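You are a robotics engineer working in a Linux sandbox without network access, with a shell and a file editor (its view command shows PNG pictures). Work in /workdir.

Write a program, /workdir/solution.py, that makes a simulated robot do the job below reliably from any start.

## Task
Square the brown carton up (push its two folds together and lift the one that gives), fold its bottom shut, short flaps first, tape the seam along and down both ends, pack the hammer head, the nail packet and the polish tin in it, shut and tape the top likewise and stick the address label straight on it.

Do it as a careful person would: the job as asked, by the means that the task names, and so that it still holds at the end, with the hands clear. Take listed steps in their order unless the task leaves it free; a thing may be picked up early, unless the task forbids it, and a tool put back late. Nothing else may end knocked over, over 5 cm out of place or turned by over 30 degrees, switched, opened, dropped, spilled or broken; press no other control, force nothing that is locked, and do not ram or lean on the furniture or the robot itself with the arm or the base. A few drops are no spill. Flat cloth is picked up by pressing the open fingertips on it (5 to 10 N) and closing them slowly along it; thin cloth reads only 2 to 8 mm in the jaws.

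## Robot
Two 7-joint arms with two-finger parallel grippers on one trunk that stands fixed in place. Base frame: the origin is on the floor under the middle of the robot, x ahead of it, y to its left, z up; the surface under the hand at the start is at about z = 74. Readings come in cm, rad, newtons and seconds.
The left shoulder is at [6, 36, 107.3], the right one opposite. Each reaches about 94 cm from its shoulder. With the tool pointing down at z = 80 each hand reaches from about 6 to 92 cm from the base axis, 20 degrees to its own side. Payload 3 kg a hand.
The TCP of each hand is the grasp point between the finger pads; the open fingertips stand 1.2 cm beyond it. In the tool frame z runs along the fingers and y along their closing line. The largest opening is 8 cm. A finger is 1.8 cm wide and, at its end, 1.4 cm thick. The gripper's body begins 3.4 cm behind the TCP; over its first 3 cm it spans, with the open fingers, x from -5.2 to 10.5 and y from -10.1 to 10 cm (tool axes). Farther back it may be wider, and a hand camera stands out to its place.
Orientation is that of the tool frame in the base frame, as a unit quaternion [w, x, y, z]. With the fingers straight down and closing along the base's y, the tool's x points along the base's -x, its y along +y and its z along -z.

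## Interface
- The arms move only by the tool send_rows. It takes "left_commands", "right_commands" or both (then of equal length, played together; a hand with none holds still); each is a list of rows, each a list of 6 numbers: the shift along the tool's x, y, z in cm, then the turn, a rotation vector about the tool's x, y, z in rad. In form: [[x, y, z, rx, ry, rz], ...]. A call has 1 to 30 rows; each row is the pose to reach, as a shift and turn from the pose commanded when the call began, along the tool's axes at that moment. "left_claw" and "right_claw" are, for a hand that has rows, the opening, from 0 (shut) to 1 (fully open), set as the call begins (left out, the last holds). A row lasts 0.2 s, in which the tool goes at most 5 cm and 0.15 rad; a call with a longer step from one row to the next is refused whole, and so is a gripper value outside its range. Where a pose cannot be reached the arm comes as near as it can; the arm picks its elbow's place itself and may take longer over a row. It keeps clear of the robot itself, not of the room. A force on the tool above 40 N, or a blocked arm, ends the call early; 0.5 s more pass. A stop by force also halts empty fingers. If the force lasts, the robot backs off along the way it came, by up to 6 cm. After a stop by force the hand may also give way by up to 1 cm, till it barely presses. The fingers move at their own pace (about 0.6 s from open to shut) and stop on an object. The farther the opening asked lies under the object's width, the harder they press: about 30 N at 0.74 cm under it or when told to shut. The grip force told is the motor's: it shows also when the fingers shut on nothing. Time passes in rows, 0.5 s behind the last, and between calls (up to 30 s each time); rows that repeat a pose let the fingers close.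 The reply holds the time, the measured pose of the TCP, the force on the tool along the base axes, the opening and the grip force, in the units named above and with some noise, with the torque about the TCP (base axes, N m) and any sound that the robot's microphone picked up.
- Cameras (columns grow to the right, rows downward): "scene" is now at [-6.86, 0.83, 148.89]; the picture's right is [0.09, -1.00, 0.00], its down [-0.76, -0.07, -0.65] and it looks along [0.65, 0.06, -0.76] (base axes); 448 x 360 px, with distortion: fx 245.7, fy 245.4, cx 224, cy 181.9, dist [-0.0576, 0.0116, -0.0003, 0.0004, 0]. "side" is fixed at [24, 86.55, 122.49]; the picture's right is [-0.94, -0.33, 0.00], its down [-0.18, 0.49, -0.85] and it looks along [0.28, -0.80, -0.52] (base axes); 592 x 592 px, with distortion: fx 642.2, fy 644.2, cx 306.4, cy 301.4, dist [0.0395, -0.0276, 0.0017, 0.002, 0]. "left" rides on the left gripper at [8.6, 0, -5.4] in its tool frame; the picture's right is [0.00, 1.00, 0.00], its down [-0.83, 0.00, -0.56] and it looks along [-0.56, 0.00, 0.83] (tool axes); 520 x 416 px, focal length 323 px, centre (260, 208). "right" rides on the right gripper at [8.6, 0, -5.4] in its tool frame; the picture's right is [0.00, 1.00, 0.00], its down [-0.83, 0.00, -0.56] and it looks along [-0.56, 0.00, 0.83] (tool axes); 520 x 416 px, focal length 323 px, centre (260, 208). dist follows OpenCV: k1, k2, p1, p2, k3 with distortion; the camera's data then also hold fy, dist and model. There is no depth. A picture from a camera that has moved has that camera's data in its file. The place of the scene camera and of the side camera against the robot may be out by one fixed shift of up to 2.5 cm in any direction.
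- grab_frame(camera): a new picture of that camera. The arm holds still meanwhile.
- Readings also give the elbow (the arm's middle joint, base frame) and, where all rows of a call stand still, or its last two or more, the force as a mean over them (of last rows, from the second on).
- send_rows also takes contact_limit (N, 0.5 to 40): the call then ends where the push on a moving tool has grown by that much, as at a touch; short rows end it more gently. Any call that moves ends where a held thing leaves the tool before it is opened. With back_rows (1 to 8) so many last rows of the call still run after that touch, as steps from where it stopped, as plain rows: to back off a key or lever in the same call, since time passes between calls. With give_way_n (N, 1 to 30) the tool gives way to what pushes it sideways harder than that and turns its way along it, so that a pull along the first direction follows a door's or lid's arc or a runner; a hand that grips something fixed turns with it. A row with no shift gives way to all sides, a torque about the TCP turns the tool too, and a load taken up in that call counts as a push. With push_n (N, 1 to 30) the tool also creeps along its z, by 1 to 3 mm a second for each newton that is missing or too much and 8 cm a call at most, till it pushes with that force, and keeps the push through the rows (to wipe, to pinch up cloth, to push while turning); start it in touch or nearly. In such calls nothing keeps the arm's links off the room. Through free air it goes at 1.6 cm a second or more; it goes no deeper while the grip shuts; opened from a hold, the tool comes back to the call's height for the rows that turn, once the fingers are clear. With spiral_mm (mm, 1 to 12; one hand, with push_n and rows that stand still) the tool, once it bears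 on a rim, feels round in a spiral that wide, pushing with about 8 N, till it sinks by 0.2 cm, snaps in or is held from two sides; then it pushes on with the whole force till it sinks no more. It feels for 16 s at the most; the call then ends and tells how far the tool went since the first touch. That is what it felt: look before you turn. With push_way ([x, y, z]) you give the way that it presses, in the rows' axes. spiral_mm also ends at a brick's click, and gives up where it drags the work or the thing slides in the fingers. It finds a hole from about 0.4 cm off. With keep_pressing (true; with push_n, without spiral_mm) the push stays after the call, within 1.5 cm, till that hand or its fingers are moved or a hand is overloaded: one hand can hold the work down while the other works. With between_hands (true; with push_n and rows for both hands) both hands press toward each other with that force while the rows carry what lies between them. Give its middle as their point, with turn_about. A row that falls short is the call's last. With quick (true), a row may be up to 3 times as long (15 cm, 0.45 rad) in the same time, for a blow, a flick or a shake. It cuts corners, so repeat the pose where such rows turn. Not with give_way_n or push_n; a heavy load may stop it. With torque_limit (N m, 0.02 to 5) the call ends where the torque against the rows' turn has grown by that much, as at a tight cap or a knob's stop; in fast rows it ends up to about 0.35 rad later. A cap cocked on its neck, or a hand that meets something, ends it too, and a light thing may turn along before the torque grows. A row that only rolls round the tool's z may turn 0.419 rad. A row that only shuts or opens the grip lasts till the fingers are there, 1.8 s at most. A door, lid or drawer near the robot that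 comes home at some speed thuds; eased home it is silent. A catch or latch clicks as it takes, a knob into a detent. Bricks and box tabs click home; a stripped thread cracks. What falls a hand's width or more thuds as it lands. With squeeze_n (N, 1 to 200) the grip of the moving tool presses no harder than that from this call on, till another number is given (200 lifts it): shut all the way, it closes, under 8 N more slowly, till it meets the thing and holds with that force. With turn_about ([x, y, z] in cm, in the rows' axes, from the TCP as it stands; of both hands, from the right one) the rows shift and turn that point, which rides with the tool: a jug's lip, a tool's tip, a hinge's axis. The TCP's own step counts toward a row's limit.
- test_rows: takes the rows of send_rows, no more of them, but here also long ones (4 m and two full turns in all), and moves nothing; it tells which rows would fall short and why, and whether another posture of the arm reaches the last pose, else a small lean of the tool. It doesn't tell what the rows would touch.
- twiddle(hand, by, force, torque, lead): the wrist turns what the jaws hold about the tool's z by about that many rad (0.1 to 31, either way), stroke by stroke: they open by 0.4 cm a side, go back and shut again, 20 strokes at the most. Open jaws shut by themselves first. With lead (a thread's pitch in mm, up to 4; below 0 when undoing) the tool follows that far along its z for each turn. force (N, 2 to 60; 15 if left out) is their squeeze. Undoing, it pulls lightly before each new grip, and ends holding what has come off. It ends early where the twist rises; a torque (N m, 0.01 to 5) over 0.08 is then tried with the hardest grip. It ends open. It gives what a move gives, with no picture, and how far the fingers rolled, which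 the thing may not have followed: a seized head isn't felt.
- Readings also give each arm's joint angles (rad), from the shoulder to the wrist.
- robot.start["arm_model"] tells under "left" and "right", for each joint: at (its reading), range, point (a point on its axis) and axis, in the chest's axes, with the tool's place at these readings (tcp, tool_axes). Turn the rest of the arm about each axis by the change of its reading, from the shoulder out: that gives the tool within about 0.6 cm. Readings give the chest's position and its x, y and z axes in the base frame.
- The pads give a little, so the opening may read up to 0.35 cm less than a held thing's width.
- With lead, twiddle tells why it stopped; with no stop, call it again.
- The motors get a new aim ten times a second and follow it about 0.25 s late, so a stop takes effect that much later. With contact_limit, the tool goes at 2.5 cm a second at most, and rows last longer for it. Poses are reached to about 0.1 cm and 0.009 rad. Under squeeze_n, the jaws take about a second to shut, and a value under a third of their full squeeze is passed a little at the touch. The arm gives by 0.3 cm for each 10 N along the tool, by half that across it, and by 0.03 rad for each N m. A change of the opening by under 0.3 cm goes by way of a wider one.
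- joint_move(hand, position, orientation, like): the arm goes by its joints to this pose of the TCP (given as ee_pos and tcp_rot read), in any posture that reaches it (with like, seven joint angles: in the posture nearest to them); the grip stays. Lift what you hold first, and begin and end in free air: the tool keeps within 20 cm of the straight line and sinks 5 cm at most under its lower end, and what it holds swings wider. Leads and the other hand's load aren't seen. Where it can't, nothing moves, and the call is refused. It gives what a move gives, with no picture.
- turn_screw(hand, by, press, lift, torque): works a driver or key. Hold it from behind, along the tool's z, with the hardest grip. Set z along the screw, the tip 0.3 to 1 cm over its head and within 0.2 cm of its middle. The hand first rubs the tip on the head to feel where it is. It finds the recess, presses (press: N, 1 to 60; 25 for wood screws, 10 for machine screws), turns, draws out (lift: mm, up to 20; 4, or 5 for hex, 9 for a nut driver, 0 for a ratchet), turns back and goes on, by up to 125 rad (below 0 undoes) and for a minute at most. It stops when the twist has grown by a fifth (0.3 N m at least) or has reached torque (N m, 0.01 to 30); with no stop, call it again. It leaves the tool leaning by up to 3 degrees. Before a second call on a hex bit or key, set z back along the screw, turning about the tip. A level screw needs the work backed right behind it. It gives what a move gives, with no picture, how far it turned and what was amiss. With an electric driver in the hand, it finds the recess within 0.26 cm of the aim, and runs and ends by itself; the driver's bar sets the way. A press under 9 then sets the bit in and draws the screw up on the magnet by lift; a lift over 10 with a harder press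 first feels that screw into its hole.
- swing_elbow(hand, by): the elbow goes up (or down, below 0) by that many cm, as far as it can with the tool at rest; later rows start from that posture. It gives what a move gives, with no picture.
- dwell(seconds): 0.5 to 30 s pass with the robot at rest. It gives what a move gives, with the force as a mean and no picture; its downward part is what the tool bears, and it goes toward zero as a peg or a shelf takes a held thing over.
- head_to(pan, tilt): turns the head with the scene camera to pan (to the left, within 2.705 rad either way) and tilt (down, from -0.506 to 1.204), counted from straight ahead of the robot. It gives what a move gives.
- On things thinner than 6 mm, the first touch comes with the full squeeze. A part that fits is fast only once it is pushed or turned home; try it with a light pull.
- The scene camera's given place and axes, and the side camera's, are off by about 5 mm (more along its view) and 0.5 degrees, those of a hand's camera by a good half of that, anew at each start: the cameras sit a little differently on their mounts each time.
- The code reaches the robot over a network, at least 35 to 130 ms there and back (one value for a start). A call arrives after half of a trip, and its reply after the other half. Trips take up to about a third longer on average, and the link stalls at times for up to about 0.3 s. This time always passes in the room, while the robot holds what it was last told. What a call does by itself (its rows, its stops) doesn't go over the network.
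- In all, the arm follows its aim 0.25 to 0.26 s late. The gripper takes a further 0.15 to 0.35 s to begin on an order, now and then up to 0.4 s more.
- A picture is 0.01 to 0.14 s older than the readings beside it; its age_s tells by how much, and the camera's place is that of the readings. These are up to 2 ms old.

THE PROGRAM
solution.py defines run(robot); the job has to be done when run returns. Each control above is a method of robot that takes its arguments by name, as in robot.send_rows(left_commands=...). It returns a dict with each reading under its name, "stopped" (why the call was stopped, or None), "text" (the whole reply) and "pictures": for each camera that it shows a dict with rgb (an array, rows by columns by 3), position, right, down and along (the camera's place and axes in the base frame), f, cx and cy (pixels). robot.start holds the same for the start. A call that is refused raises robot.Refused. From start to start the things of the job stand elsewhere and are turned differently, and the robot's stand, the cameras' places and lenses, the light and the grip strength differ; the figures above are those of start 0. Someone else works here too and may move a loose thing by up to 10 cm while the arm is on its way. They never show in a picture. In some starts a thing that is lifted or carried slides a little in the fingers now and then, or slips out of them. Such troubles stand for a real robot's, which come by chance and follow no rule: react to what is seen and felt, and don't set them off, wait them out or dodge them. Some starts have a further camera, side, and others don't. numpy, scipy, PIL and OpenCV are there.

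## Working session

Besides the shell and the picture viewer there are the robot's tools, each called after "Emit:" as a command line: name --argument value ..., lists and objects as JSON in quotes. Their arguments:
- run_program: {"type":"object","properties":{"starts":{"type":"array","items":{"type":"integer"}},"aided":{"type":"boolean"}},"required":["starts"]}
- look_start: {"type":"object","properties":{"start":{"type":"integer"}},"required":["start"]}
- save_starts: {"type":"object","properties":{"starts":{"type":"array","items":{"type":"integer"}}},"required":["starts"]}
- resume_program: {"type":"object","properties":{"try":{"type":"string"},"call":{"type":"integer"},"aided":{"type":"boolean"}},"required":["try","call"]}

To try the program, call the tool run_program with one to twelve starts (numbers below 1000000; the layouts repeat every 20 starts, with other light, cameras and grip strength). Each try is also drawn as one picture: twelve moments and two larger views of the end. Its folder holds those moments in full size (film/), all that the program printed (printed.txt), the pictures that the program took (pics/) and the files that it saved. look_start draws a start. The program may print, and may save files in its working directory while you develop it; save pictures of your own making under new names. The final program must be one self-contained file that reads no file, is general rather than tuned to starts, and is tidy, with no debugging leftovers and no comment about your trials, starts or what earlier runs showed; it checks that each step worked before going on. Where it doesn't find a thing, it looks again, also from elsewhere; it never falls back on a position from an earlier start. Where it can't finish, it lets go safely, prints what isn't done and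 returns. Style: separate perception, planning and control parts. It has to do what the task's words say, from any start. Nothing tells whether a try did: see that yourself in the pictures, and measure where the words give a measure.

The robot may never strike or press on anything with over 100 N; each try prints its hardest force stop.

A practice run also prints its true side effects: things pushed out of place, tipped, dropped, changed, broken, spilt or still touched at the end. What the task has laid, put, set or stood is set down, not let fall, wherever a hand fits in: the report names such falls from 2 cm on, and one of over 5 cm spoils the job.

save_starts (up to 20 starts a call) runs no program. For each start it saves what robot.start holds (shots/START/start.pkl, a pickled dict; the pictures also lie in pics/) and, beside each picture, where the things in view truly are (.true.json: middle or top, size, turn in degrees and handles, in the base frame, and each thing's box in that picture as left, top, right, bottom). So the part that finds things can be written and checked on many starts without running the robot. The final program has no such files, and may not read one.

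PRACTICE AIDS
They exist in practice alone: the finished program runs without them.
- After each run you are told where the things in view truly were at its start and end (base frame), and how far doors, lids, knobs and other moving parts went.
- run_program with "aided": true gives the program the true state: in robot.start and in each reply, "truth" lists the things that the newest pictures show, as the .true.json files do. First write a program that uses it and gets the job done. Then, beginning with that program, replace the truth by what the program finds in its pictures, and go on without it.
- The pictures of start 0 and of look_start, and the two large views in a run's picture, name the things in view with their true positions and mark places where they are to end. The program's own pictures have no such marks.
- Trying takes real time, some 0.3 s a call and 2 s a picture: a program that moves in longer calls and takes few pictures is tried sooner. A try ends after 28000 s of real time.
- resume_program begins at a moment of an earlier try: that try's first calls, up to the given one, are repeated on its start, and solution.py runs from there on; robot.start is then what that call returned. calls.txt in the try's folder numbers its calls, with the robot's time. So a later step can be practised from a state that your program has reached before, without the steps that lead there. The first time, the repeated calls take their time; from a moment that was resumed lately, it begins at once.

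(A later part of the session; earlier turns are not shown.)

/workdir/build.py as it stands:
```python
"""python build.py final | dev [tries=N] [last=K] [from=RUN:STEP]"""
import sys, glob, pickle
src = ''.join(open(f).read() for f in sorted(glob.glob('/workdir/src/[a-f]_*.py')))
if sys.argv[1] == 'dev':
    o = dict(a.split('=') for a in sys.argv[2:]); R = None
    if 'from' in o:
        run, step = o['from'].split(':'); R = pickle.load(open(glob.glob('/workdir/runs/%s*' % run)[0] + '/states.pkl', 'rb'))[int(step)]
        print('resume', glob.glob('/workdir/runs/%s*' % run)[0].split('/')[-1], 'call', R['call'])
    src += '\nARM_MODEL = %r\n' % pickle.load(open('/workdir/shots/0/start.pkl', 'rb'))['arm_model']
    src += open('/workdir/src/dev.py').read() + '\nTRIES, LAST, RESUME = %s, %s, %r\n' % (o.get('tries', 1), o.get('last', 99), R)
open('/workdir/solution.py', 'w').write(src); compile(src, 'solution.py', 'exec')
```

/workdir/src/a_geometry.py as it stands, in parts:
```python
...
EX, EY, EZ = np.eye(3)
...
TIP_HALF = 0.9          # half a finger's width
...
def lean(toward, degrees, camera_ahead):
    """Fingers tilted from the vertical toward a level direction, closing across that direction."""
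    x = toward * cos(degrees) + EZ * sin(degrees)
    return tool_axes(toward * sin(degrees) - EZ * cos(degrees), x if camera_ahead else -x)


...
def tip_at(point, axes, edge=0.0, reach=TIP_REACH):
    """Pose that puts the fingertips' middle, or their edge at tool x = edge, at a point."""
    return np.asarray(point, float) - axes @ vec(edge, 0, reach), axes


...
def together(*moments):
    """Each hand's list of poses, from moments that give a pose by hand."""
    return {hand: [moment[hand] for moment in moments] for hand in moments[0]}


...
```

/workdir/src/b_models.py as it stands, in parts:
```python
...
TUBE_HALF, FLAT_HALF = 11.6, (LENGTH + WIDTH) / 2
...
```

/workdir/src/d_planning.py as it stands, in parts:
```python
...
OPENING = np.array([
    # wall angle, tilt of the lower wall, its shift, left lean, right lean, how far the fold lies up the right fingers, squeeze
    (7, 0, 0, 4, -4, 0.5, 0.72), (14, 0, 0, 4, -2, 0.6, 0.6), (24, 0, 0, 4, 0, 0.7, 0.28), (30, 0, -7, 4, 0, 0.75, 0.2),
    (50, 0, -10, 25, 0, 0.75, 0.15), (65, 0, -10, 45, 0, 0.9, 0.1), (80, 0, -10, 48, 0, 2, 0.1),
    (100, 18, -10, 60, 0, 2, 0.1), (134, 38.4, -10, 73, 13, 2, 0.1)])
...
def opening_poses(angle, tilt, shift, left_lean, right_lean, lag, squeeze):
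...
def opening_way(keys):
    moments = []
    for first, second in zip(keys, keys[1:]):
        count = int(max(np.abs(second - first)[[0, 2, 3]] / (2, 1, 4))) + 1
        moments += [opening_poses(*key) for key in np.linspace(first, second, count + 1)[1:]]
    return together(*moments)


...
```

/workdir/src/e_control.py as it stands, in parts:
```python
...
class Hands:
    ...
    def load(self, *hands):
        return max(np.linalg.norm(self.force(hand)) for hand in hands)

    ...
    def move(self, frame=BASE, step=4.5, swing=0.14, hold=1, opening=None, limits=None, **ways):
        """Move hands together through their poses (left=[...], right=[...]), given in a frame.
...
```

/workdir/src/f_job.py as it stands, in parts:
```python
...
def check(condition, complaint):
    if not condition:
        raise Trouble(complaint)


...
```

```bash
cd /workdir && cat runs/045_start0/log.txt; cat runs/045_start5/log.txt; grep -n "s2" runs/042_start0/log.txt | head -20; ls -la --time-style=full-iso runs/045_start*/ 
```

```text
== 0 find the things site None
1 s0 send   L[53.6 28. 37.5] F[-0.3 -0.4 -0.6] T0.03 w7.99 R[53.6 -16.1 37.6] F[0.1 0.4 -0.1] T0.03 w8.03  
2 s0 picture left
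3 s0 picture right
4 s0 send   L[49. 28.8 36.9] F[-0.1 -0.9 -0.1] T0.04 w7.99 R[49. -16.8 36.9] F[0.2 -0.5 0.2] T0.02 w8.03  
5 s0 picture left
6 s0 picture right
7 s0 send   L[64.1 26.6 38.3] F[0.  0.2 -0.2] T0.05 w7.99 R[64. -14.7 38.3] F[0.2 -0.6 -0.5] T0.04 w8.03  
8 s0 picture left
9 s0 picture right
   found leaflet (76.4,11.8,-0.2) [([85.9, 12.0], -90.0, 0)]
   found label feeder (65.2,43.0,0.6) [([65.1, 43.0], -90.0, 0)]
   found tape gun (57.6,-16.7,10.4) [([57.4, -16.6], 10.0, 0)]
   found brown carton (51.2,12.0,-0.2) 
   found polish tin (45.3,-30.7,6.7) [([45.3, -30.5], -61.0, 0)]
   found nail packet (50.8,35.4,131.4) [([50.7, 35.5], -49.0, 0)]
   found hammer head (41.3,45.3,-102.1) [([41.1, 45.2], -103.0, 0)]
== 1 lay the flat carton in a free place site None
10 s1 send   L[50.9 35.4 17. ] F[1.1 -0.5 0.6] T0.02 w7.99  
11 s1 picture left
   found nail packet (50.7,35.4,131.0) [([50.7, 35.5], -49.0, 0)]
12 s1 send   L[50.6 35.4 4.7] F[-0.4 0.5 -0.3] T0.04 w0.01  
13 s1 send p  L[50.6 35.4 4. ] F[-2.7 0.  8.1] T0.09 w0.01  
      near: hands 99.0 fixed 1.0
14 s1 send p  L[48.4 44.  4. ] F[1.1 -4.2 9.5] T0.11 w0.01  
15 s1 send   L[48.3 44.2 16.7] F[-0.3 -1.  0.3] T0.01 w0.01  
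16 s1 send   L[48.3 44.2 16.7] F[-0.2 -0.3 -0.5] T0.03 w8.02  
17 s1 picture left
   found nail packet (48.4,44.0,131.6) [([48.4, 44.1], -49.0, 0)]
18 s1 send   L[41.2 30.4 32.8] F[0.2 -0.5 -0.1] T0.04 w8.02 R[55.6 -0.9 32.8] F[0.3 -0.1 -0.2] T0.03 w8.03  
19 s1 picture left
20 s1 picture right
   found brown carton (51.2,11.8,-0.3) 
21 s1 send   L[51.2 20.8 3.4] F[-0.2 -0.1 -0.1] T0.03 w2.50 R[51.  2.8 3.4] F[0.7 0.4 -0.3] T0.03 w2.45  
22 s1 send p  L[51.2 20.8 2.3] F[-1.  0.7 5.2] T0.07 w2.50 R[51.  2.8 2.4] F[-1.6 -1.6 8.7] T0.04 w2.45  
23 s1 send p  L[47. 23.8 2.3] F[-0.1 -2.9 5.9] T0.10 w2.50 R[47.  6.  2.4] F[0.1 -1.8 6.8] T0.09 w2.45  
24 s1 send   L[41.3 30.3 32.6] F[0.3 -1.3 0.2] T0.01 w7.97 R[55.4 -0.9 32.8] F[0.2 0.4 -0.5] T0.01 w7.98  
25 s1 picture left
26 s1 picture right
   found brown carton (47.1,15.0,0.4) 
27 s1 send   L[41.3 30.3 32.6] F[0.5 -0.7 -0.2] T0.02 w7.97 R[55.4 -0.9 32.7] F[0.9 -0.2 0.9] T0.02 w7.98  
28 s1 picture left
29 s1 picture right
   found brown carton (47.1,15.0,0.1) 
== 2 square the carton up site (47.0,15.0,0.0)
30 s2 send   L[47.1 34.1 2.2] F[0.  0.1 -1. ] T0.03 w4.81 LIM[-0.6 0.4 0.4 2.6 -0.6 0.2 2. ] R[47. -4.  2.2] F[0.2 0. 0.1] T0.04 w4.79  
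31 s2 send   L[47.1 33.5 1.3] F[-0.1 0.2 -0.3] T0.04 w4.81 R[47. -3.4 1.4] F[-0.4 -0.5 -0.2] T0.03 w4.79  
32 s2 send   L[47.1 32.9 1.3] F[-0.9 7.4 -0.1] T0.11 w4.81 R[47. -2.9 1.4] F[-0.9 -8.6 1. ] T0.10 w4.83  
33 s2 send   L[47.1 32.8 1.3] F[0.6 6.1 -0.7] T0.11 w4.81 R[47. -2.9 2.6] F[0. -7.1 -0.1] T0.10 w4.83  
34 s2 send   L[47.1 32.8 1.3] F[0.3 16.9 0.1] T0.24 w4.81 R[47. -2.9 2.5] F[ 0. -16.2 -0.1] T0.21 w4.83  
35 s2 send   L[47.1 33.2 1.3] F[-0.1 12.5 0.4] T0.16 w4.81 R[47. -2.2 6.4] F[-0.2 -12.3  2.2] T0.18 w4.83  
36 s2 send   L[0.1 20.4 1.3] F[-2.1 2.2 4. ] T0.11 w4.77 R[-0.1 -15.  6.6] F[-0.5 -2.5 -0.2] T0.06 w4.79 stopped in row 3 (left hand): the force on the tool passed its limit at 40 N (the readings are from after the stop); the commanded pose is now the measured one ['stopped in row 3 (left hand): the force on the tool passed its limit at 40 N (the readings are from after the stop); the commanded pose is now the mea']
   TROUBLE a move was stopped (stopped in row 3 (left hand): the force on the tool passed its limit at 40 N (the readings are from after the stop); the commanded pose is now the measured one) ['square_up', 'move']
== 0 find the things site None
1 s0 send   L[53.7 28.1 37.6] F[0.2 -0.5 -0.1] T0.04 w8.02 R[53.7 -16.  37.5] F[0.2 0.7 0.4] T0.01 w8.01  
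2 s0 picture left
3 s0 picture right
4 s0 send   L[49. 28.8 36.9] F[0.7 0.4 0.6] T0.06 w8.02 R[49. -16.8 36.9] F[0.6 0.7 0.1] T0.05 w8.01  
5 s0 picture left
6 s0 picture right
7 s0 send   L[64. 26.5 38.3] F[0. -0.3 -0.4] T0.05 w8.02 R[64. -14.5 38.3] F[-0.3 0.2 0.3] T0.01 w8.01  
8 s0 picture left
9 s0 picture right
   found leaflet (81.3,16.8,-0.3) [([90.9, 17.0], -90.0, 0)]
   found label feeder (70.1,48.1,-0.1) [([70.1, 48.0], -90.0, 0)]
   found tape gun (62.5,-11.5,10.1) [([62.4, -11.6], 10.0, 0)]
   found brown carton (56.1,17.1,-0.5) 
   found polish tin (55.3,-30.3,4.5) [([55.4, -30.3], -51.0, 0)]
   found nail packet (56.2,49.9,142.6) [([56.1, 49.8], 142.0, 0)]
   found hammer head (73.4,35.6,-161.5) [([73.4, 35.5], -160.0, 0)]
== 1 lay the flat carton in a free place site None
10 s1 send   L[42.1 35.2 33.1] F[-0.3 -0.5 0.5] T0.04 w8.02 R[56.7 4.1 32.8] F[0.5 -0.6 -0.4] T0.05 w8.01  
11 s1 picture left
12 s1 picture right
   found brown carton (56.0,17.0,-0.6) 
13 s1 send   L[56.4 26.  3.7] F[1.2 -1.2 0. ] T0.04 w2.42 R[55.7 8.1 3.4] F[0.3 0.5 -0.2] T0.03 w2.50  
14 s1 send p  L[56.3 26.  2.4] F[-1.5 1.  4.4] T0.07 w2.42 R[55.8 8.1 2.4] F[-4.4 -5.2 10.6] T0.09 w2.51  
15 s1 send p  L[48.7 28.9 2.2] F[1.1 -2.9 6.9] T0.08 w2.42 R[47.6 11.1 2.4] F[1.7 -3.  9.5] T0.10 w2.47  
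16 s1 send   L[42.3 35.3 32.7] F[-0.3 -0.6 0.3] T0.02 w8.00 R[56.5 4.2 32.7] F[0.9 0.1 -0.6] T0.02 w7.97  
17 s1 picture left
18 s1 picture right
   found brown carton (48.2,20.1,-1.6) 
19 s1 send   L[42.3 35.3 32.8] F[0.3 -0.4 0.2] T0.03 w8.00 R[56.5 4.2 32.7] F[0.5 -0.4 -0.7] T0.02 w7.97  
20 s1 picture left
21 s1 picture right
   found brown carton (48.2,20.1,-1.6) 
== 2 square the carton up site (48.0,20.0,-2.5)
22 s2 send   L[48.9 39.2 1.9] F[-0.3 -0.4 -0.6] T0.02 w4.79 R[47.6 1.1 2. ] F[-0.2 0.1 0.6] T0.05 w4.78  
23 s2 send   L[48.7 38.6 1.3] F[0. 2.8 2.9] T0.10 w4.79 R[47.6 1.8 1.4] F[0.  0.5 -0.7] T0.04 w4.78  
24 s2 send   L[48.7 38.  1.3] F[0.3 7.5 2.1] T0.19 w4.79 R[47.7 2.3 1.4] F[-0.2 -7.  1. ] T0.04 w4.78  
25 s2 send   L[48.7 38.  1.3] F[1.2 7.9 2.8] T0.15 w4.79 R[47.6 2.3 2.5] F[-0.3 -7.3 0. ] T0.05 w4.78  
26 s2 send   L[48.8 38.  1.3] F[0.2 15.5 0.4] T0.24 w4.79 R[47.7 2.3 2.5] F[-0.4 -16.8  0.4] T0.19 w4.78  
27 s2 send   L[48.8 38.4 1.3] F[-0.4 13.6 0.3] T0.18 w4.79 R[47.8 3.  6.3] F[ 0.3 -12.5  1.3] T0.22 w4.78  
28 s2 send   L[-0.1 20.4 1.3] F[-0.3 1.8 -0.7] T0.04 w4.79 R[-0.1 -15.1  6.5] F[0.2 -1.3 0.2] T0.03 w4.78 stopped in row 3 (left hand): the force on the tool passed its limit at 40 N (the readings are from after the stop); the commanded pose is now the measured one ['stopped in row 3 (left hand): the force on the tool passed its limit at 40 N (the readings are from after the stop); the commanded pose is now the mea']
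   TROUBLE a move was stopped (stopped in row 3 (left hand): the force on the tool passed its limit at 40 N (the readings are from after the stop); the commanded pose is now the measured one) ['square_up', 'move']
42:27 s2 send   L[41. 33.7 2. ] F[-0.6 0.3 0.6] T0.03 w8.01 R[41.2 -5.3 2.3] F[0.1 0.1 0.4] T0.04 w8.00  
43:28 s2 send p  L[41. 33.7 1.4] F[-0.5 -0.7 0.2] T0.02 w8.01 R[41.2 -5.2 1.5] F[0.8 -0.3 -0.1] T0.04 w8.00  
44:29 s2 send   L[41. 32.8 1.6] F[-0.6 0.4 -0.2] T0.04 w8.01 R[41.2 -4.3 1.9] F[-0.1 0.7 0. ] T0.00 w8.00  
45:30 s2 send   L[41. 32.1 1.6] F[-0.8 5.8 0.1] T0.10 w7.99 R[41.2 -3.6 1.9] F[0. -5.1 0.1] T0.04 w8.00  
46:31 s2 send   L[41. 32.1 1.6] F[-0.4 4.4 -1.1] T0.08 w7.99 R[41.2 -3.6 3. ] F[0.5 -4.2 -0.4] T0.05 w8.00  
47:32 s2 send   L[41. 32.  1.6] F[-1. 16.3 -0.1] T0.26 w7.99 R[41.2 -3.6 3. ] F[ 0.5 -15.6  0. ] T0.18 w8.00  
48:33 s2 send   L[41. 32.4 1.6] F[-0.7 11.  0.6] T0.20 w7.99 R[41.2 -3.  6.8] F[ 0.3 -11.5  2.2] T0.17 w8.00  
49:34 s2 send   L[-0.1 11.6 1.6] F[0.9 3.6 -1.8] T0.13 w7.99 R[ 0. -15.9 14.2] F[-2. -9.6 20.4] T0.32 w8.00  
50:35 s2 send   L[-0.1 8.6 12.2] F[-0.8 2.5 0.7] T0.09 w8.00 R[ 0.2 -10.  15. ] F[-2.1 -0.9 32.8] T0.62 w8.00  
51:36 s2 send   L[-0.1 7.8 13.3] F[0.1 3.8 -3.2] T0.04 w7.96 R[0.2 -9.4 14.9] F[-1.5 -3.8 33.3] T0.54 w8.00  
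52:37 s2 dwel   L[-0.  7.8 13.3] F[-0.4 4. -2.3] T0.05 w7.96 R[0.3 -9.4 14.9] F[0.3 -4.3 34.3] T0.53 w8.00  
53:38 s2 send   L[-0.2 11.5 4.8] F[-0.2 0.5 1. ] T0.04 w7.94 R[ 0.3 -14.9 14.5] F[ 1.4 -10.3 31.3] T0.24 w8.00  
54:39 s2 send   L[-0.1 16.5 7.7] F[0.2 -0.1 -0.5] T0.01 w7.94 R[-0. -20.8 13.2] F[0.2 -0.5 -0.4] T0.06 w8.00  
55:40 s2 send   L[-3.4 15.7 32.6] F[-0.7 0.1 -0.3] T0.04 w7.94 R[12.3 -16.  32.5] F[0.2 -0.5 -0.5] T0.06 w8.00  
56:41 s2 join   L[-3.3 15.5 32.6] F[-0. -0.5 -0.2] T0.04 w7.94 R[12.4 -15.9 32.5] F[-0.8 -0.2 -0.1] T0.05 w8.00  
57:42 s2 picture left
58:43 s2 picture right
runs/045_start0/:
total 1376
drwxr-xr-x  4 agent agent    4096 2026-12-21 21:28:00.587154770 +0000 .
drwxr-xr-x 49 agent agent    4096 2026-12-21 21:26:10.211154770 +0000 ..
-rw-r--r--  1 agent agent     716 1970-01-01 00:00:00.000000000 +0000 calls.txt
drwxr-xr-x  2 agent agent    4096 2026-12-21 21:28:00.559154770 +0000 film
-rw-r--r--  1 agent agent 1224733 1970-01-01 00:00:00.000000000 +0000 film.png
-rw-r--r--  1 agent agent    3740 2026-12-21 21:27:41.991154770 +0000 log.txt
drwxr-xr-x  2 agent agent    4096 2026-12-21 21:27:22.823922265 +0000 pics
-rw-r--r--  1 agent agent     212 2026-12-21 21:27:41.987154770 +0000 printed.txt
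-rw-r--r--  1 agent agent   51845 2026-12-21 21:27:22.839322551 +0000 shots.pkl
-rw-r--r--  1 agent agent   91798 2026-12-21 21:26:10.214752535 +0000 solution.py
-rw-r--r--  1 agent agent    2206 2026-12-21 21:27:23.508619713 +0000 states.pkl

runs/045_start5/:
total 1236
drwxr-xr-x  4 agent agent    4096 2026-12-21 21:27:34.251154770 +0000 .
drwxr-xr-x 49 agent agent    4096 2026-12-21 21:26:10.211154770 +0000 ..
-rw-r--r--  1 agent agent     554 1970-01-01 00:00:00.000000000 +0000 calls.txt
drwxr-xr-x  2 agent agent    4096 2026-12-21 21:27:34.227154770 +0000 film
-rw-r--r--  1 agent agent 1090650 1970-01-01 00:00:00.000000000 +0000 film.png
-rw-r--r--  1 agent agent    3127 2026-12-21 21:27:15.263154770 +0000 log.txt
drwxr-xr-x  2 agent agent    4096 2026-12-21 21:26:57.001686358 +0000 pics
-rw-r--r--  1 agent agent     212 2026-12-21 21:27:15.259640673 +0000 printed.txt
-rw-r--r--  1 agent agent   43023 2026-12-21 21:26:57.022593672 +0000 shots.pkl
-rw-r--r--  1 agent agent   91798 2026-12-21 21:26:07.418985809 +0000 solution.py
-rw-r--r--  1 agent agent    1956 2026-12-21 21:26:57.777232999 +0000 states.pkl
```

View /workdir/runs/045_start0/film.png

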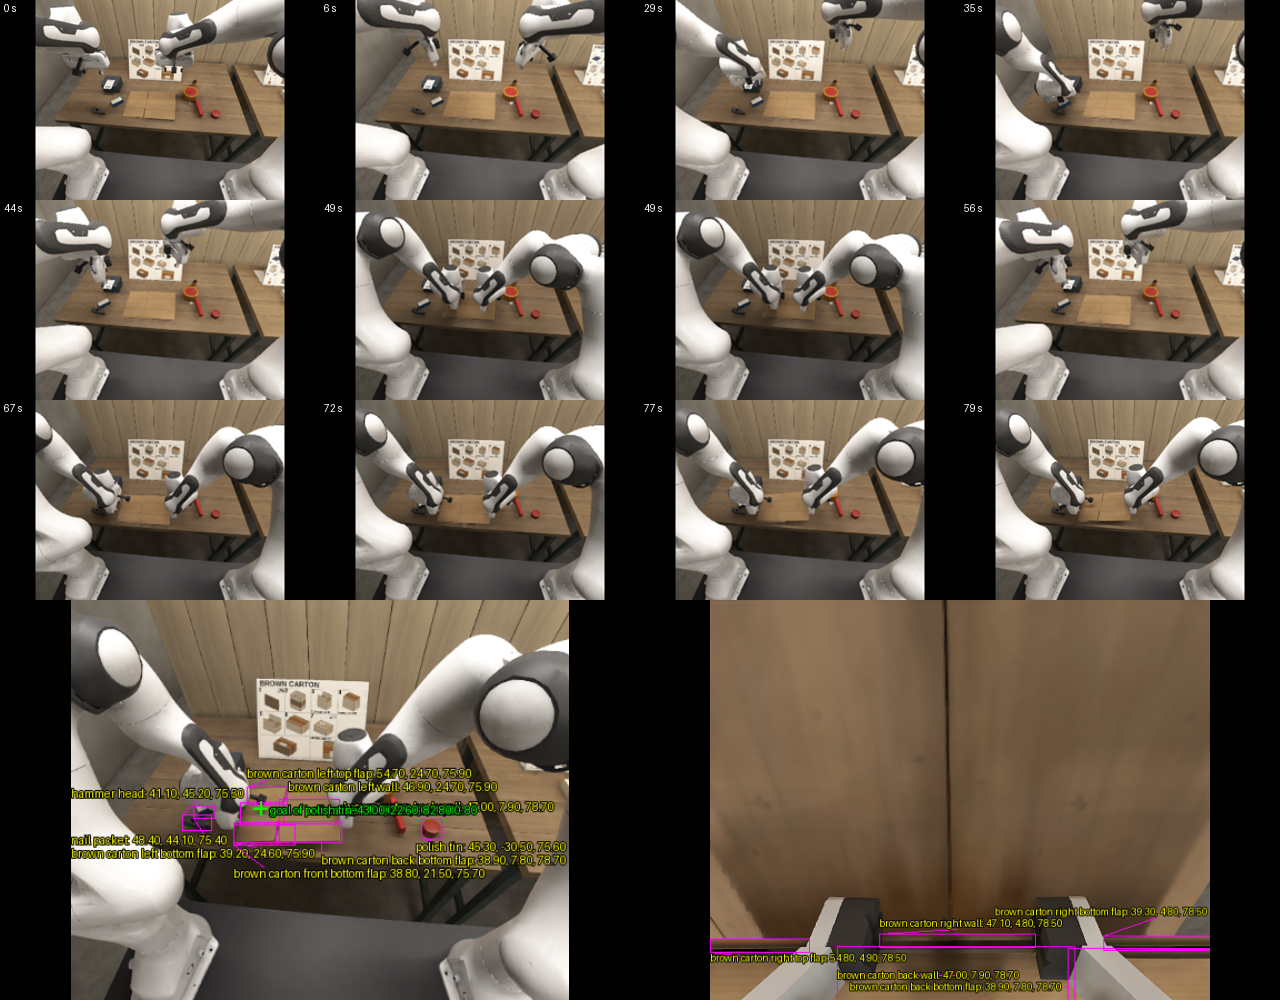

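```bash
cd /workdir && grep -n " s2 " runs/043_start0/log.txt | head -20; grep -n "def square_up" -A22 bak/src_044/f_job.py; grep -n "^OPENING" -A32 bak/src_044/d_planning.py; cat dev/e7.py
```

```text
2:27 s2 send   L[41.1 33.6 2.2] F[0.4 0.6 0.9] T0.04 w4.79 R[41.2 -5.4 2.4] F[-0.1 -0.7 0.6] T0.04 w4.79  
3:28 s2 send   L[41.1 32.5 1.4] F[-0.5 0.2 -0.4] T0.03 w4.79 R[41.2 -4.3 1.7] F[-0.1 0. -0.2] T0.02 w4.79  
4:29 s2 send   L[41.1 32.  1.4] F[0.9 8.3 -0.1] T0.16 w4.79 R[41.1 -3.8 1.6] F[0.5 -7.9 -0.3] T0.05 w4.79  
5:30 s2 send   L[41. 32.  1.4] F[0.5 7.7 -0.2] T0.12 w4.79 R[41.2 -3.8 2.8] F[-0.7 -7.4 -0.4] T0.10 w4.79  
6:31 s2 send   L[41.1 31.9 1.4] F[-0.1 17.8 0. ] T0.23 w4.79 R[41.2 -3.8 2.8] F[ 0.4 -18.5  0.8] T0.23 w4.79  
7:32 s2 send   L[41.1 32.1 1.3] F[-0.3 6.8 0.2] T0.11 w4.79 R[41.1 -2.9 6.6] F[0. -6.4 0.9] T0.06 w4.81  
8:33 s2 send   L[0. 11.4 1.6] F[0.1 1.3 -1.1] T0.05 w4.79 R[ 0. -15.9 13.6] F[-0.5 -2.9 1.5] T0.03 w4.81  
9:34 s2 send   L[0.  8.4 12.2] F[-0.2 1.7 -0.4] T0.03 w4.78 R[ 0. -10.4 13.5] F[-0.1 -1.8 1.9] T0.06 w4.81  
10:35 s2 send   L[-0.  7.6 13.4] F[0.4 4. -0.6] T0.02 w4.78 R[-0.1 -9.7 13.4] F[-0.1 -3.5 0.2] T0.06 w4.81  
11:36 s2 dwel   L[-0.  7.6 13.4] F[-0.4 4.  0.6] T0.04 w4.78 R[-0.1 -9.7 13.4] F[-0.7 -3.1 0.9] T0.05 w4.81  
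12:37 s2 send   L[0. 11.3 4.8] F[0.3 -0.2 -0.9] T0.01 w4.78 R[-0. -14.9 13.2] F[-0.5 -0.6 -0.1] T0.00 w4.81  
13:38 s2 send   L[-0. 16.3 7.8] F[-0.3 0.3 -0.5] T0.04 w4.78 R[-0. -20.9 13.2] F[0.4 -0.  1.1] T0.04 w4.81  
14:39 s2 send   L[-3.3 15.5 32.9] F[0.2 -0.5 -0.5] T0.03 w7.98 R[12.4 -15.9 32.8] F[-0.2 0.1 0. ] T0.01 w8.01  
15:40 s2 join   L[-3.3 15.5 32.8] F[-0.1 -0.6 -0.1] T0.05 w7.98 R[12.4 -15.9 32.8] F[0.2 0.4 -0.5] T0.06 w8.01  
16:41 s2 picture left
17:42 s2 picture right
208:    def square_up(self):
209-        """Push the folds together, lift the right one, and bend the walls past square, since they spring back."""
210-        hands, flat = self.hands, self.places[FLAT]
211-        hands.travel(self.height, flat, 4.8, **fold_grip(1.5, 0.8))
212-        hands.move(flat, step=0.4, **together(fold_grip(1.5), fold_grip(0.5)))
213-        hands.move(flat, step=0.15, hold=3, **together(fold_grip(-0.3)))
214-        check(3 < hands.load('left', 'right') < 22, 'the folds are not between the fingers')
215-        hands.shift('right', 1.2 * EZ, step=0.3)
216-        hands.move(flat, step=0.15, hold=3, **together(opening_poses(*OPENING[0])))
217-        hands.move(flat, hold=3, **opening_way(OPENING[:3]))
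218-        check(1.5 < hands.load('left', 'right') < 18, 'the fold did not give')
219-        del self.places[FLAT]
220-        self.carton = Carton(flat.moved((0, -3, 0)), (88,))
221-        hands.move(flat, hold=3, **opening_way(OPENING[2:]))
222-        hands.wait(25)
223-        hands.move(flat, hold=3, **opening_way(EASING))
224-        hands.move(step=0.6, **{hand: [shifted(hands.aim[hand], flat.axes @ by)] for hand, by in (('left', (0, 5, 3)), ('right', (0, -6, 0)))})
225-        self.look_at_carton()
226-        check(72 < self.carton.bends[0] < 105, 'the carton is not square')
227-
228-    def turn_over(self, grip, start, end, heights, opening):
229-        """Squeeze the carton between the hands, turn it as grip says at some heights and set it down; start and end lie at its middle."""
230-        hands, squeeze = self.hands, -0.24
58:OPENING = np.array([
59-    # wall angle, tilt of the lower wall, its shift, left lean, right lean, how far the fold lies up the right fingers, squeeze
60-    (7, 0, 0, 4, -4, 0.5, 0.72), (14, 0, 0, 4, -2, 0.6, 0.6), (24, 0, 0, 4, 0, 0.7, 0.28), (30, 0, -7, 4, 0, 0.75, 0.2),
61-    (50, 0, -10, 25, 0, 0.75, 0.15), (65, 0, -10, 45, 0, 0.9, 0.1), (80, 0, -10, 48, 0, 2, 0.1),
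62-    (100, 18, -10, 60, 0, 2, 0.1), (134, 38.4, -10, 73, 13, 2, 0.1)])
63-EASING = np.array([OPENING[-1], (101, 16, -10, 65, 5, 2, 0), (85, 10, -10, 60, 0, 2, 0)])
64-
65-
66-def fold_grip(gap, lift=0.0):
67-    """Fingertips at the flat carton's two folds, a gap from each."""
68-    return {'left': tip_at((0, FLAT_HALF + gap, 0.2 + lift), lean(-EY, 4, True), TIP_HALF),
69-            'right': tip_at((0, -FLAT_HALF - gap, 0.35 + lift), lean(EY, -4, False), -TIP_HALF)}
70-
71-
72-def opening_poses(angle, tilt, shift, left_lean, right_lean, lag, squeeze):
73-    rise = angle - tilt
74-    along, normal = vec(0, -cos(rise), sin(rise)), vec(0, sin(rise), cos(rise))
75-    lower_fold = vec(0, FLAT_HALF - LENGTH + shift, 0.38)
76-    left_fold, right_fold = lower_fold + LENGTH * vec(0, cos(tilt), sin(tilt)), lower_fold + WIDTH * along
77-    raised = 2 * TIP_HALF * sin(min(left_lean, 48)) - 0.3
78-    on_wall = max((raised - CARD * cos(rise)) / sin(rise), 0) * along + CARD * normal
79-    return {'left': tip_at(left_fold + vec(0, on_wall[1] - squeeze, raised), lean(-EY, left_lean, True), TIP_HALF),
80-            'right': tip_at(right_fold + vec(0, squeeze - CARD * sin(rise), 0), lean(EY, right_lean, False), -TIP_HALF, TIP_REACH - lag)}
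81-
82-
83-def opening_way(keys):
84-    moments = []
85-    for first, second in zip(keys, keys[1:]):
86-        count = int(max(np.abs(second - first)[[0, 2, 3]] / (2, 1, 4))) + 1
87-        moments += [opening_poses(*key) for key in np.linspace(first, second, count + 1)[1:]]
88-    return together(*moments)
89-
90-
def run(robot):
    b = Bot(robot)
    X, Ay = 48.0, 27.6
    def servo(F):
        for i in range(5):
            f = -b.force('right')[1]
            if abs(f - F) < 1.3: break
            b.go('right', (b.cmd['right'][0] + [0, np.clip((F - f) * 0.06, -1, 0.5), 0], None), hold=1, v=0.25)
    ll, zl, lr, zr = 4, 74.2, -4, 74.35
    RL = lean([0, -1, 0], ll, True); RR = lean([0, 1, 0], lr, False)
    l = lambda y, z: tip([X, y, z], RL, (0.9, 0, 1.2)); r = lambda y, z: tip([X, y, z], RR, (-0.9, 0, 1.2))
    b.move(left=[l(Ay + 1.5, zl + 1), l(Ay + 1.5, zl), l(Ay + 0.05, zl)], right=[r(Ay - 35.5, zr + 2), r(Ay - 35.5, zr), r(Ay - 34.1, zr)], v=1, hold=1)
    servo(10)
    b.go('right', (b.cmd['right'][0] + [0, 0, 1.2], None), v=0.3, hold=1)
    b.pic('scene')
    for F in (14, 18, 22, 26, 30, 34):
        servo(F); a = ph(b); print(F, a)
        if a > 3.5: break
    servo(7); b.show('gave'); print(ph(b))
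    def pose(phi, tau, By, th, lag, rl, pre):
        f, t = np.radians(phi - tau), np.radians(tau)
        B = A(X, By, 74.38); w = A(0, -np.cos(f), np.sin(f)); n = A(0, np.sin(f), np.cos(f))
        Ap = B + 20 * A(0, np.cos(t), np.sin(t)); C = B + 14 * w
        dz = 1.8 * np.sin(np.radians(min(th, 48))) - 0.3
        h = (dz - 0.36 * np.cos(f)) / np.sin(f)
        P = Ap + A(0, (max(h, 0) * w + 0.36 * n)[1] - pre, dz)
        return tip(P, lean([0, -1, 0], th), (0.9, 0, 1.2)), tip(C + [0, -0.36 * np.sin(f) + pre, 0], lean([0, 1, 0], rl, False), (-0.9, 0, 1.2 - lag))
    def track(keys):
        L, R = [], []
        for k0, k1 in zip(keys, keys[1:]):
            n = int(max(abs(k1[0] - k0[0]) / 2, abs(k1[3] - k0[3]) / 4, abs(k1[2] - k0[2]) / 1, 1))
            for s in np.arange(1, n + 1) / n:
                l, r = pose(*(A(*k0) + (A(*k1) - A(*k0)) * s)); L.append(l); R.append(r)
        rep = b.play(dict(left=L + L[-1:] * 3, right=R + R[-1:] * 3)); b.show(keys[-1][0]); state(b, name='k%d' % keys[-1][0])
        return not rep['stopped']
    B0 = Ay - 20
    K = [(7, 0, B0, 4, 0.5, -4, 0.3), (24, 0, B0, 4, 0.7, 0, 0.25), (30, 0, B0 - 7, 4, 0.75, 0, 0.2), (50, 0, B0 - 10, 25, 0.75, 0, 0.15), (65, 0, B0 - 10, 45, 0.9, 0, 0.1), (80, 0, B0 - 10, 48, 2, 0, 0.1),
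         (100, 18, B0 - 10, 60, 2, 0, 0.1), (140, 42, B0 - 10, 75, 2, 15, 0.1), (101, 16, B0 - 10, 65, 2, 5, 0), (85, 10, B0 - 10, 60, 2, 0, 0)]
    l0, r0 = pose(*K[0]); b.move(left=[l0], right=[r0], v=0.3)
    for k in range(len(K) - 1):
        if not track(K[k:k + 2]): return
    b.move(left=[(b.cmd['left'][0] + [0, 5, 3], None)], right=[(b.cmd['right'][0] + [0, -6, 0], None)], v=0.5)
    state(b, name='rel')
```

```bash
cd /workdir && ls dev runs; cat dev/e6.py; cat runs/015*/printed.txt | cut -c1-200 | head -120
```

```text
dev:
base.py
e1.py
e10.py
e11.py
e12.py
e13.py
e14.py
e15.py
e16.py
e17.py
e18.py
e19.py
e2.py
e20.py
e21.py
e22.py
e23.py
e24.py
e25.py
e26.py
e27.py
e28.py
e29.py
e3.py
e4.py
e5.py
e6.py
e7.py
e8.py
e9.py
f1.py
g1.py

runs:
002_start8
003_start0
004_start9
005_start9
006_start5
007_start5
008_start5
009_start0
010_start0
011_start0
012_start0
013_start0
014_start0
015_start0
016_start0
017_start0
018_start0
019_start0
020_start0
021_start0
022_start0
023_start0
024_start0
025_start0
026_start0
027_start0
028_start0
029_start0
030_start0
031_start0
032_start0
033_start0
034_start0
035_start0
036_start0
037_start0
038_start0
039_start0
040_start10
040_start15
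040_start8
041_start0
042_start0
043_start0
044_start0
045_start0
045_start5
def run(robot):
    b = Bot(robot)
    X, Ay = 48.1, 27.5
    def ph():
        th = truth0(b)
        for n, f in (('brown carton left wall', 0), ('brown carton right wall', 0), ('brown carton back wall', 1)):
            if n in th: return abs(180 * f - th[n]['now'])
    def servo(F):
        for i in range(5):
            f = -b.force('right')[1]
            if abs(f - F) < 1.3: break
            b.go('right', (b.cmd['right'][0] + [0, np.clip((F - f) * 0.06, -1, 0.5), 0], None), hold=1, v=0.25)
    for ll, zl, lr, zr in [(0, 74.1, 0, 74.1), (8, 74.3, 15, 74.8), (8, 74.3, 0, 74.1), (0, 74.1, 15, 74.8), (4, 74.15, 15, 74.65), (12, 74.42, 25, 74.9), (-8, 74.1, 15, 74.8), (0, 74.1, -15, 74.1)]:
        RL = lean([0, -1, 0], ll, True); RR = lean([0, 1, 0], lr, False)
        l = lambda y, z: tip([X, y, z], RL, (0.9, 0, 1.2)); r = lambda y, z: tip([X, y, z], RR, (-0.9, 0, 1.2))
        b.move(left=[l(Ay + 1.5, zl + 1), l(Ay + 1.5, zl), l(Ay + 0.05, zl)], right=[r(Ay - 35.5, zr + 2), r(Ay - 35.5, zr), r(Ay - 34.1, zr)], v=1, hold=1)
        servo(6)
        b.go('right', (b.cmd['right'][0] + [0, 0, 1.2], None), v=0.3, hold=1)
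        o = []
        for F in (10, 15, 20, 24, 28, 32, 36):
            servo(F); a = ph(); o.append('%.0f:%.1f' % (-b.force('right')[1], a))
            if a > 3.5: break
        print((ll, zl, lr, zr), ' '.join(o), phi(b), b.meas('left')[0][2], b.meas('right')[0][2])
        servo(4); b.go('right', (b.cmd['right'][0] + [0, 0, -1.2], None), (b.cmd['right'][0] + [0, -1.5, -1.2], None), v=0.4)
        b.move(left=[l(Ay + 1.5, zl + 1)], right=[r(Ay - 35.5, 80), tip([X, Ay - 22, 78], lean([0, 1, 0], 0, False))])
        b.go('right', tip([X, Ay - 22, 74.95], lean([0, 1, 0], 0, False)), v=1, hold=1)
        b.go('right', tip([X, Ay - 22, 79], lean([0, 1, 0], 0, False)))
        p = phi(b); c = truth0(b).get('brown carton')
        if c: X, Ay = c['centre'][0], c['centre'][1] + 10
        print('    reset', p, c and (c['centre'], c['yaw']))
(0, 74.1, 0, 74.1, 1.2) len 33.96 z 74.04 74.15 | 4 9:2.0 13:2.0 18:2.0 21:2.0 25:2.0 29:6.0
   note: ['stopped in row 19 (left hand): the force on the tool passed its limit at 40 N (the readings are from after the']
(4, 74.2, 0, 74.1, 1.2) len 34.63 z 74.19 74.06 | 0 10:2.0 14:2.0 17:2.0 22:2.0 26:2.0 30:2.0 32:2.0 35:2.0
(4, 74.2, 0, 74.6, 1.2) len 33.94 z 74.24 74.64 | 6 9:2.0 15:6.3
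(4, 74.2, 5, 74.5, 1.2) len 33.94 z 74.23 74.54 | -1 -1:2.0
(4, 74.2, 5, 74.75, 1.2) len 33.89 z 74.20 74.81 | 5 10:2.0 14:6.7
(0, 74.1, 0, 74.1, 1.2) len 33.96 z 74.16 74.19 | 4 9:2.0 14:2.0 18:2.0 22:2.0 25:6.1
(8, 74.3, 8, 74.4, 1.2) len 33.94 z 74.28 74.42 | 4 9:2.0 14:2.0 18:2.0 21:2.0 26:2.0 30:2.0 33:2.0 35:2.0
(8, 74.3, 0, 74.1, 0.3) len 33.96 z 74.35 74.16 | 4 9:2.0 14:2.0 18:2.4 21:2.5 26:2.4 29:2.0 33:2.1 36:2.1
   note: ['stopped in row 3 (right hand): the force on the tool passed its limit at 40 N (the readings are from after the']
(8, 74.3, 0, 74.1, 3) len 33.91 z 74.35 74.22 | 4 9:2.0 13:2.0 18:2.0 21:2.0 22:13.8
   off by left 0.65 0.01 [48.  32.8 76.5] [48.  32.2 76.4] [-0.3  0.3  0. ] []
(8, 74.3, -4, 74.1, 1.2) len 34.00 z 74.28 74.09 | 4 10:2.0 13:2.0 17:6.8
(4, 74.2, 15, 74.65, 1.2) len 33.94 z 74.16 74.67 | 0 -0:2.0
(0, 74.3, 0, 74.1, 1.2) len 33.94 z 74.25 74.10 | 5 10:2.0 14:2.0 17:2.0 21:2.0 26:6.5
(0, 74.1, 0, 74.1, 1.2) len 33.93 z 74.08 74.19 | 4 10:2.0 13:2.0 17:2.0 23:2.0 25:5.8
   note: ['the left wrist leant on something, up to 59 N', 'hardest press of base, trunk or arm so far: 39 N', 'stopped in row 17 (left hand): the arm was blocked (hand on something outside); the comm
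```

```bash
cd /workdir && cp -r src bak/src_045 && python - <<'E'
import re
p='src/d_planning.py'; s=open(p).read()
s=s.replace("""    (7, 0, 0, 4, -4, 0.5, 0.72), (14, 0, 0, 4, -2, 0.6, 0.6), (24, 0, 0, 4, 0, 0.7, 0.28), (30, 0, -7, 4, 0, 0.75, 0.2),
""","""    (7, 0, 0, 8, -4, 0.5, 0.72), (14, 0, 0, 8, -2, 0.6, 0.6), (24, 0, 0, 8, 0, 0.7, 0.28), (30, 0, 0, 8, 0, 0.75, 0.22), (32, 0, -7, 8, 0, 0.75, 0.2),
""")
s=s.replace("tip_at((0, FLAT_HALF + gap, 0.2 + lift), lean(-EY, 4, True), TIP_HALF)","tip_at((0, FLAT_HALF + gap, 0.35 + lift), lean(-EY, 8, True), TIP_HALF)")
open(p,'w').write(s)
p='src/f_job.py'; s=open(p).read()
s=s.replace("""        hands.move(flat, step=0.15, hold=3, **together(opening_poses(*OPENING[0])))
        hands.move(flat, hold=3, **opening_way(OPENING[:3]))
        check(1.5 < hands.load('left', 'right') < 18, 'the fold did not give')
""","""        hands.move(flat, step=0.1, hold=5, **together(opening_poses(*OPENING[0, :-1], 1.25)))
        hands.move(flat, step=0.15, **together(opening_poses(*OPENING[0])))
        hands.move(flat, hold=3, **opening_way(OPENING[:4]))
        check(1.5 < hands.load('left', 'right') < 11, 'the fold did not give')
""").replace("opening_way(OPENING[2:])","opening_way(OPENING[3:])")
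open(p,'w').write(s)
E
python build.py dev
```

```text
(no output)
```

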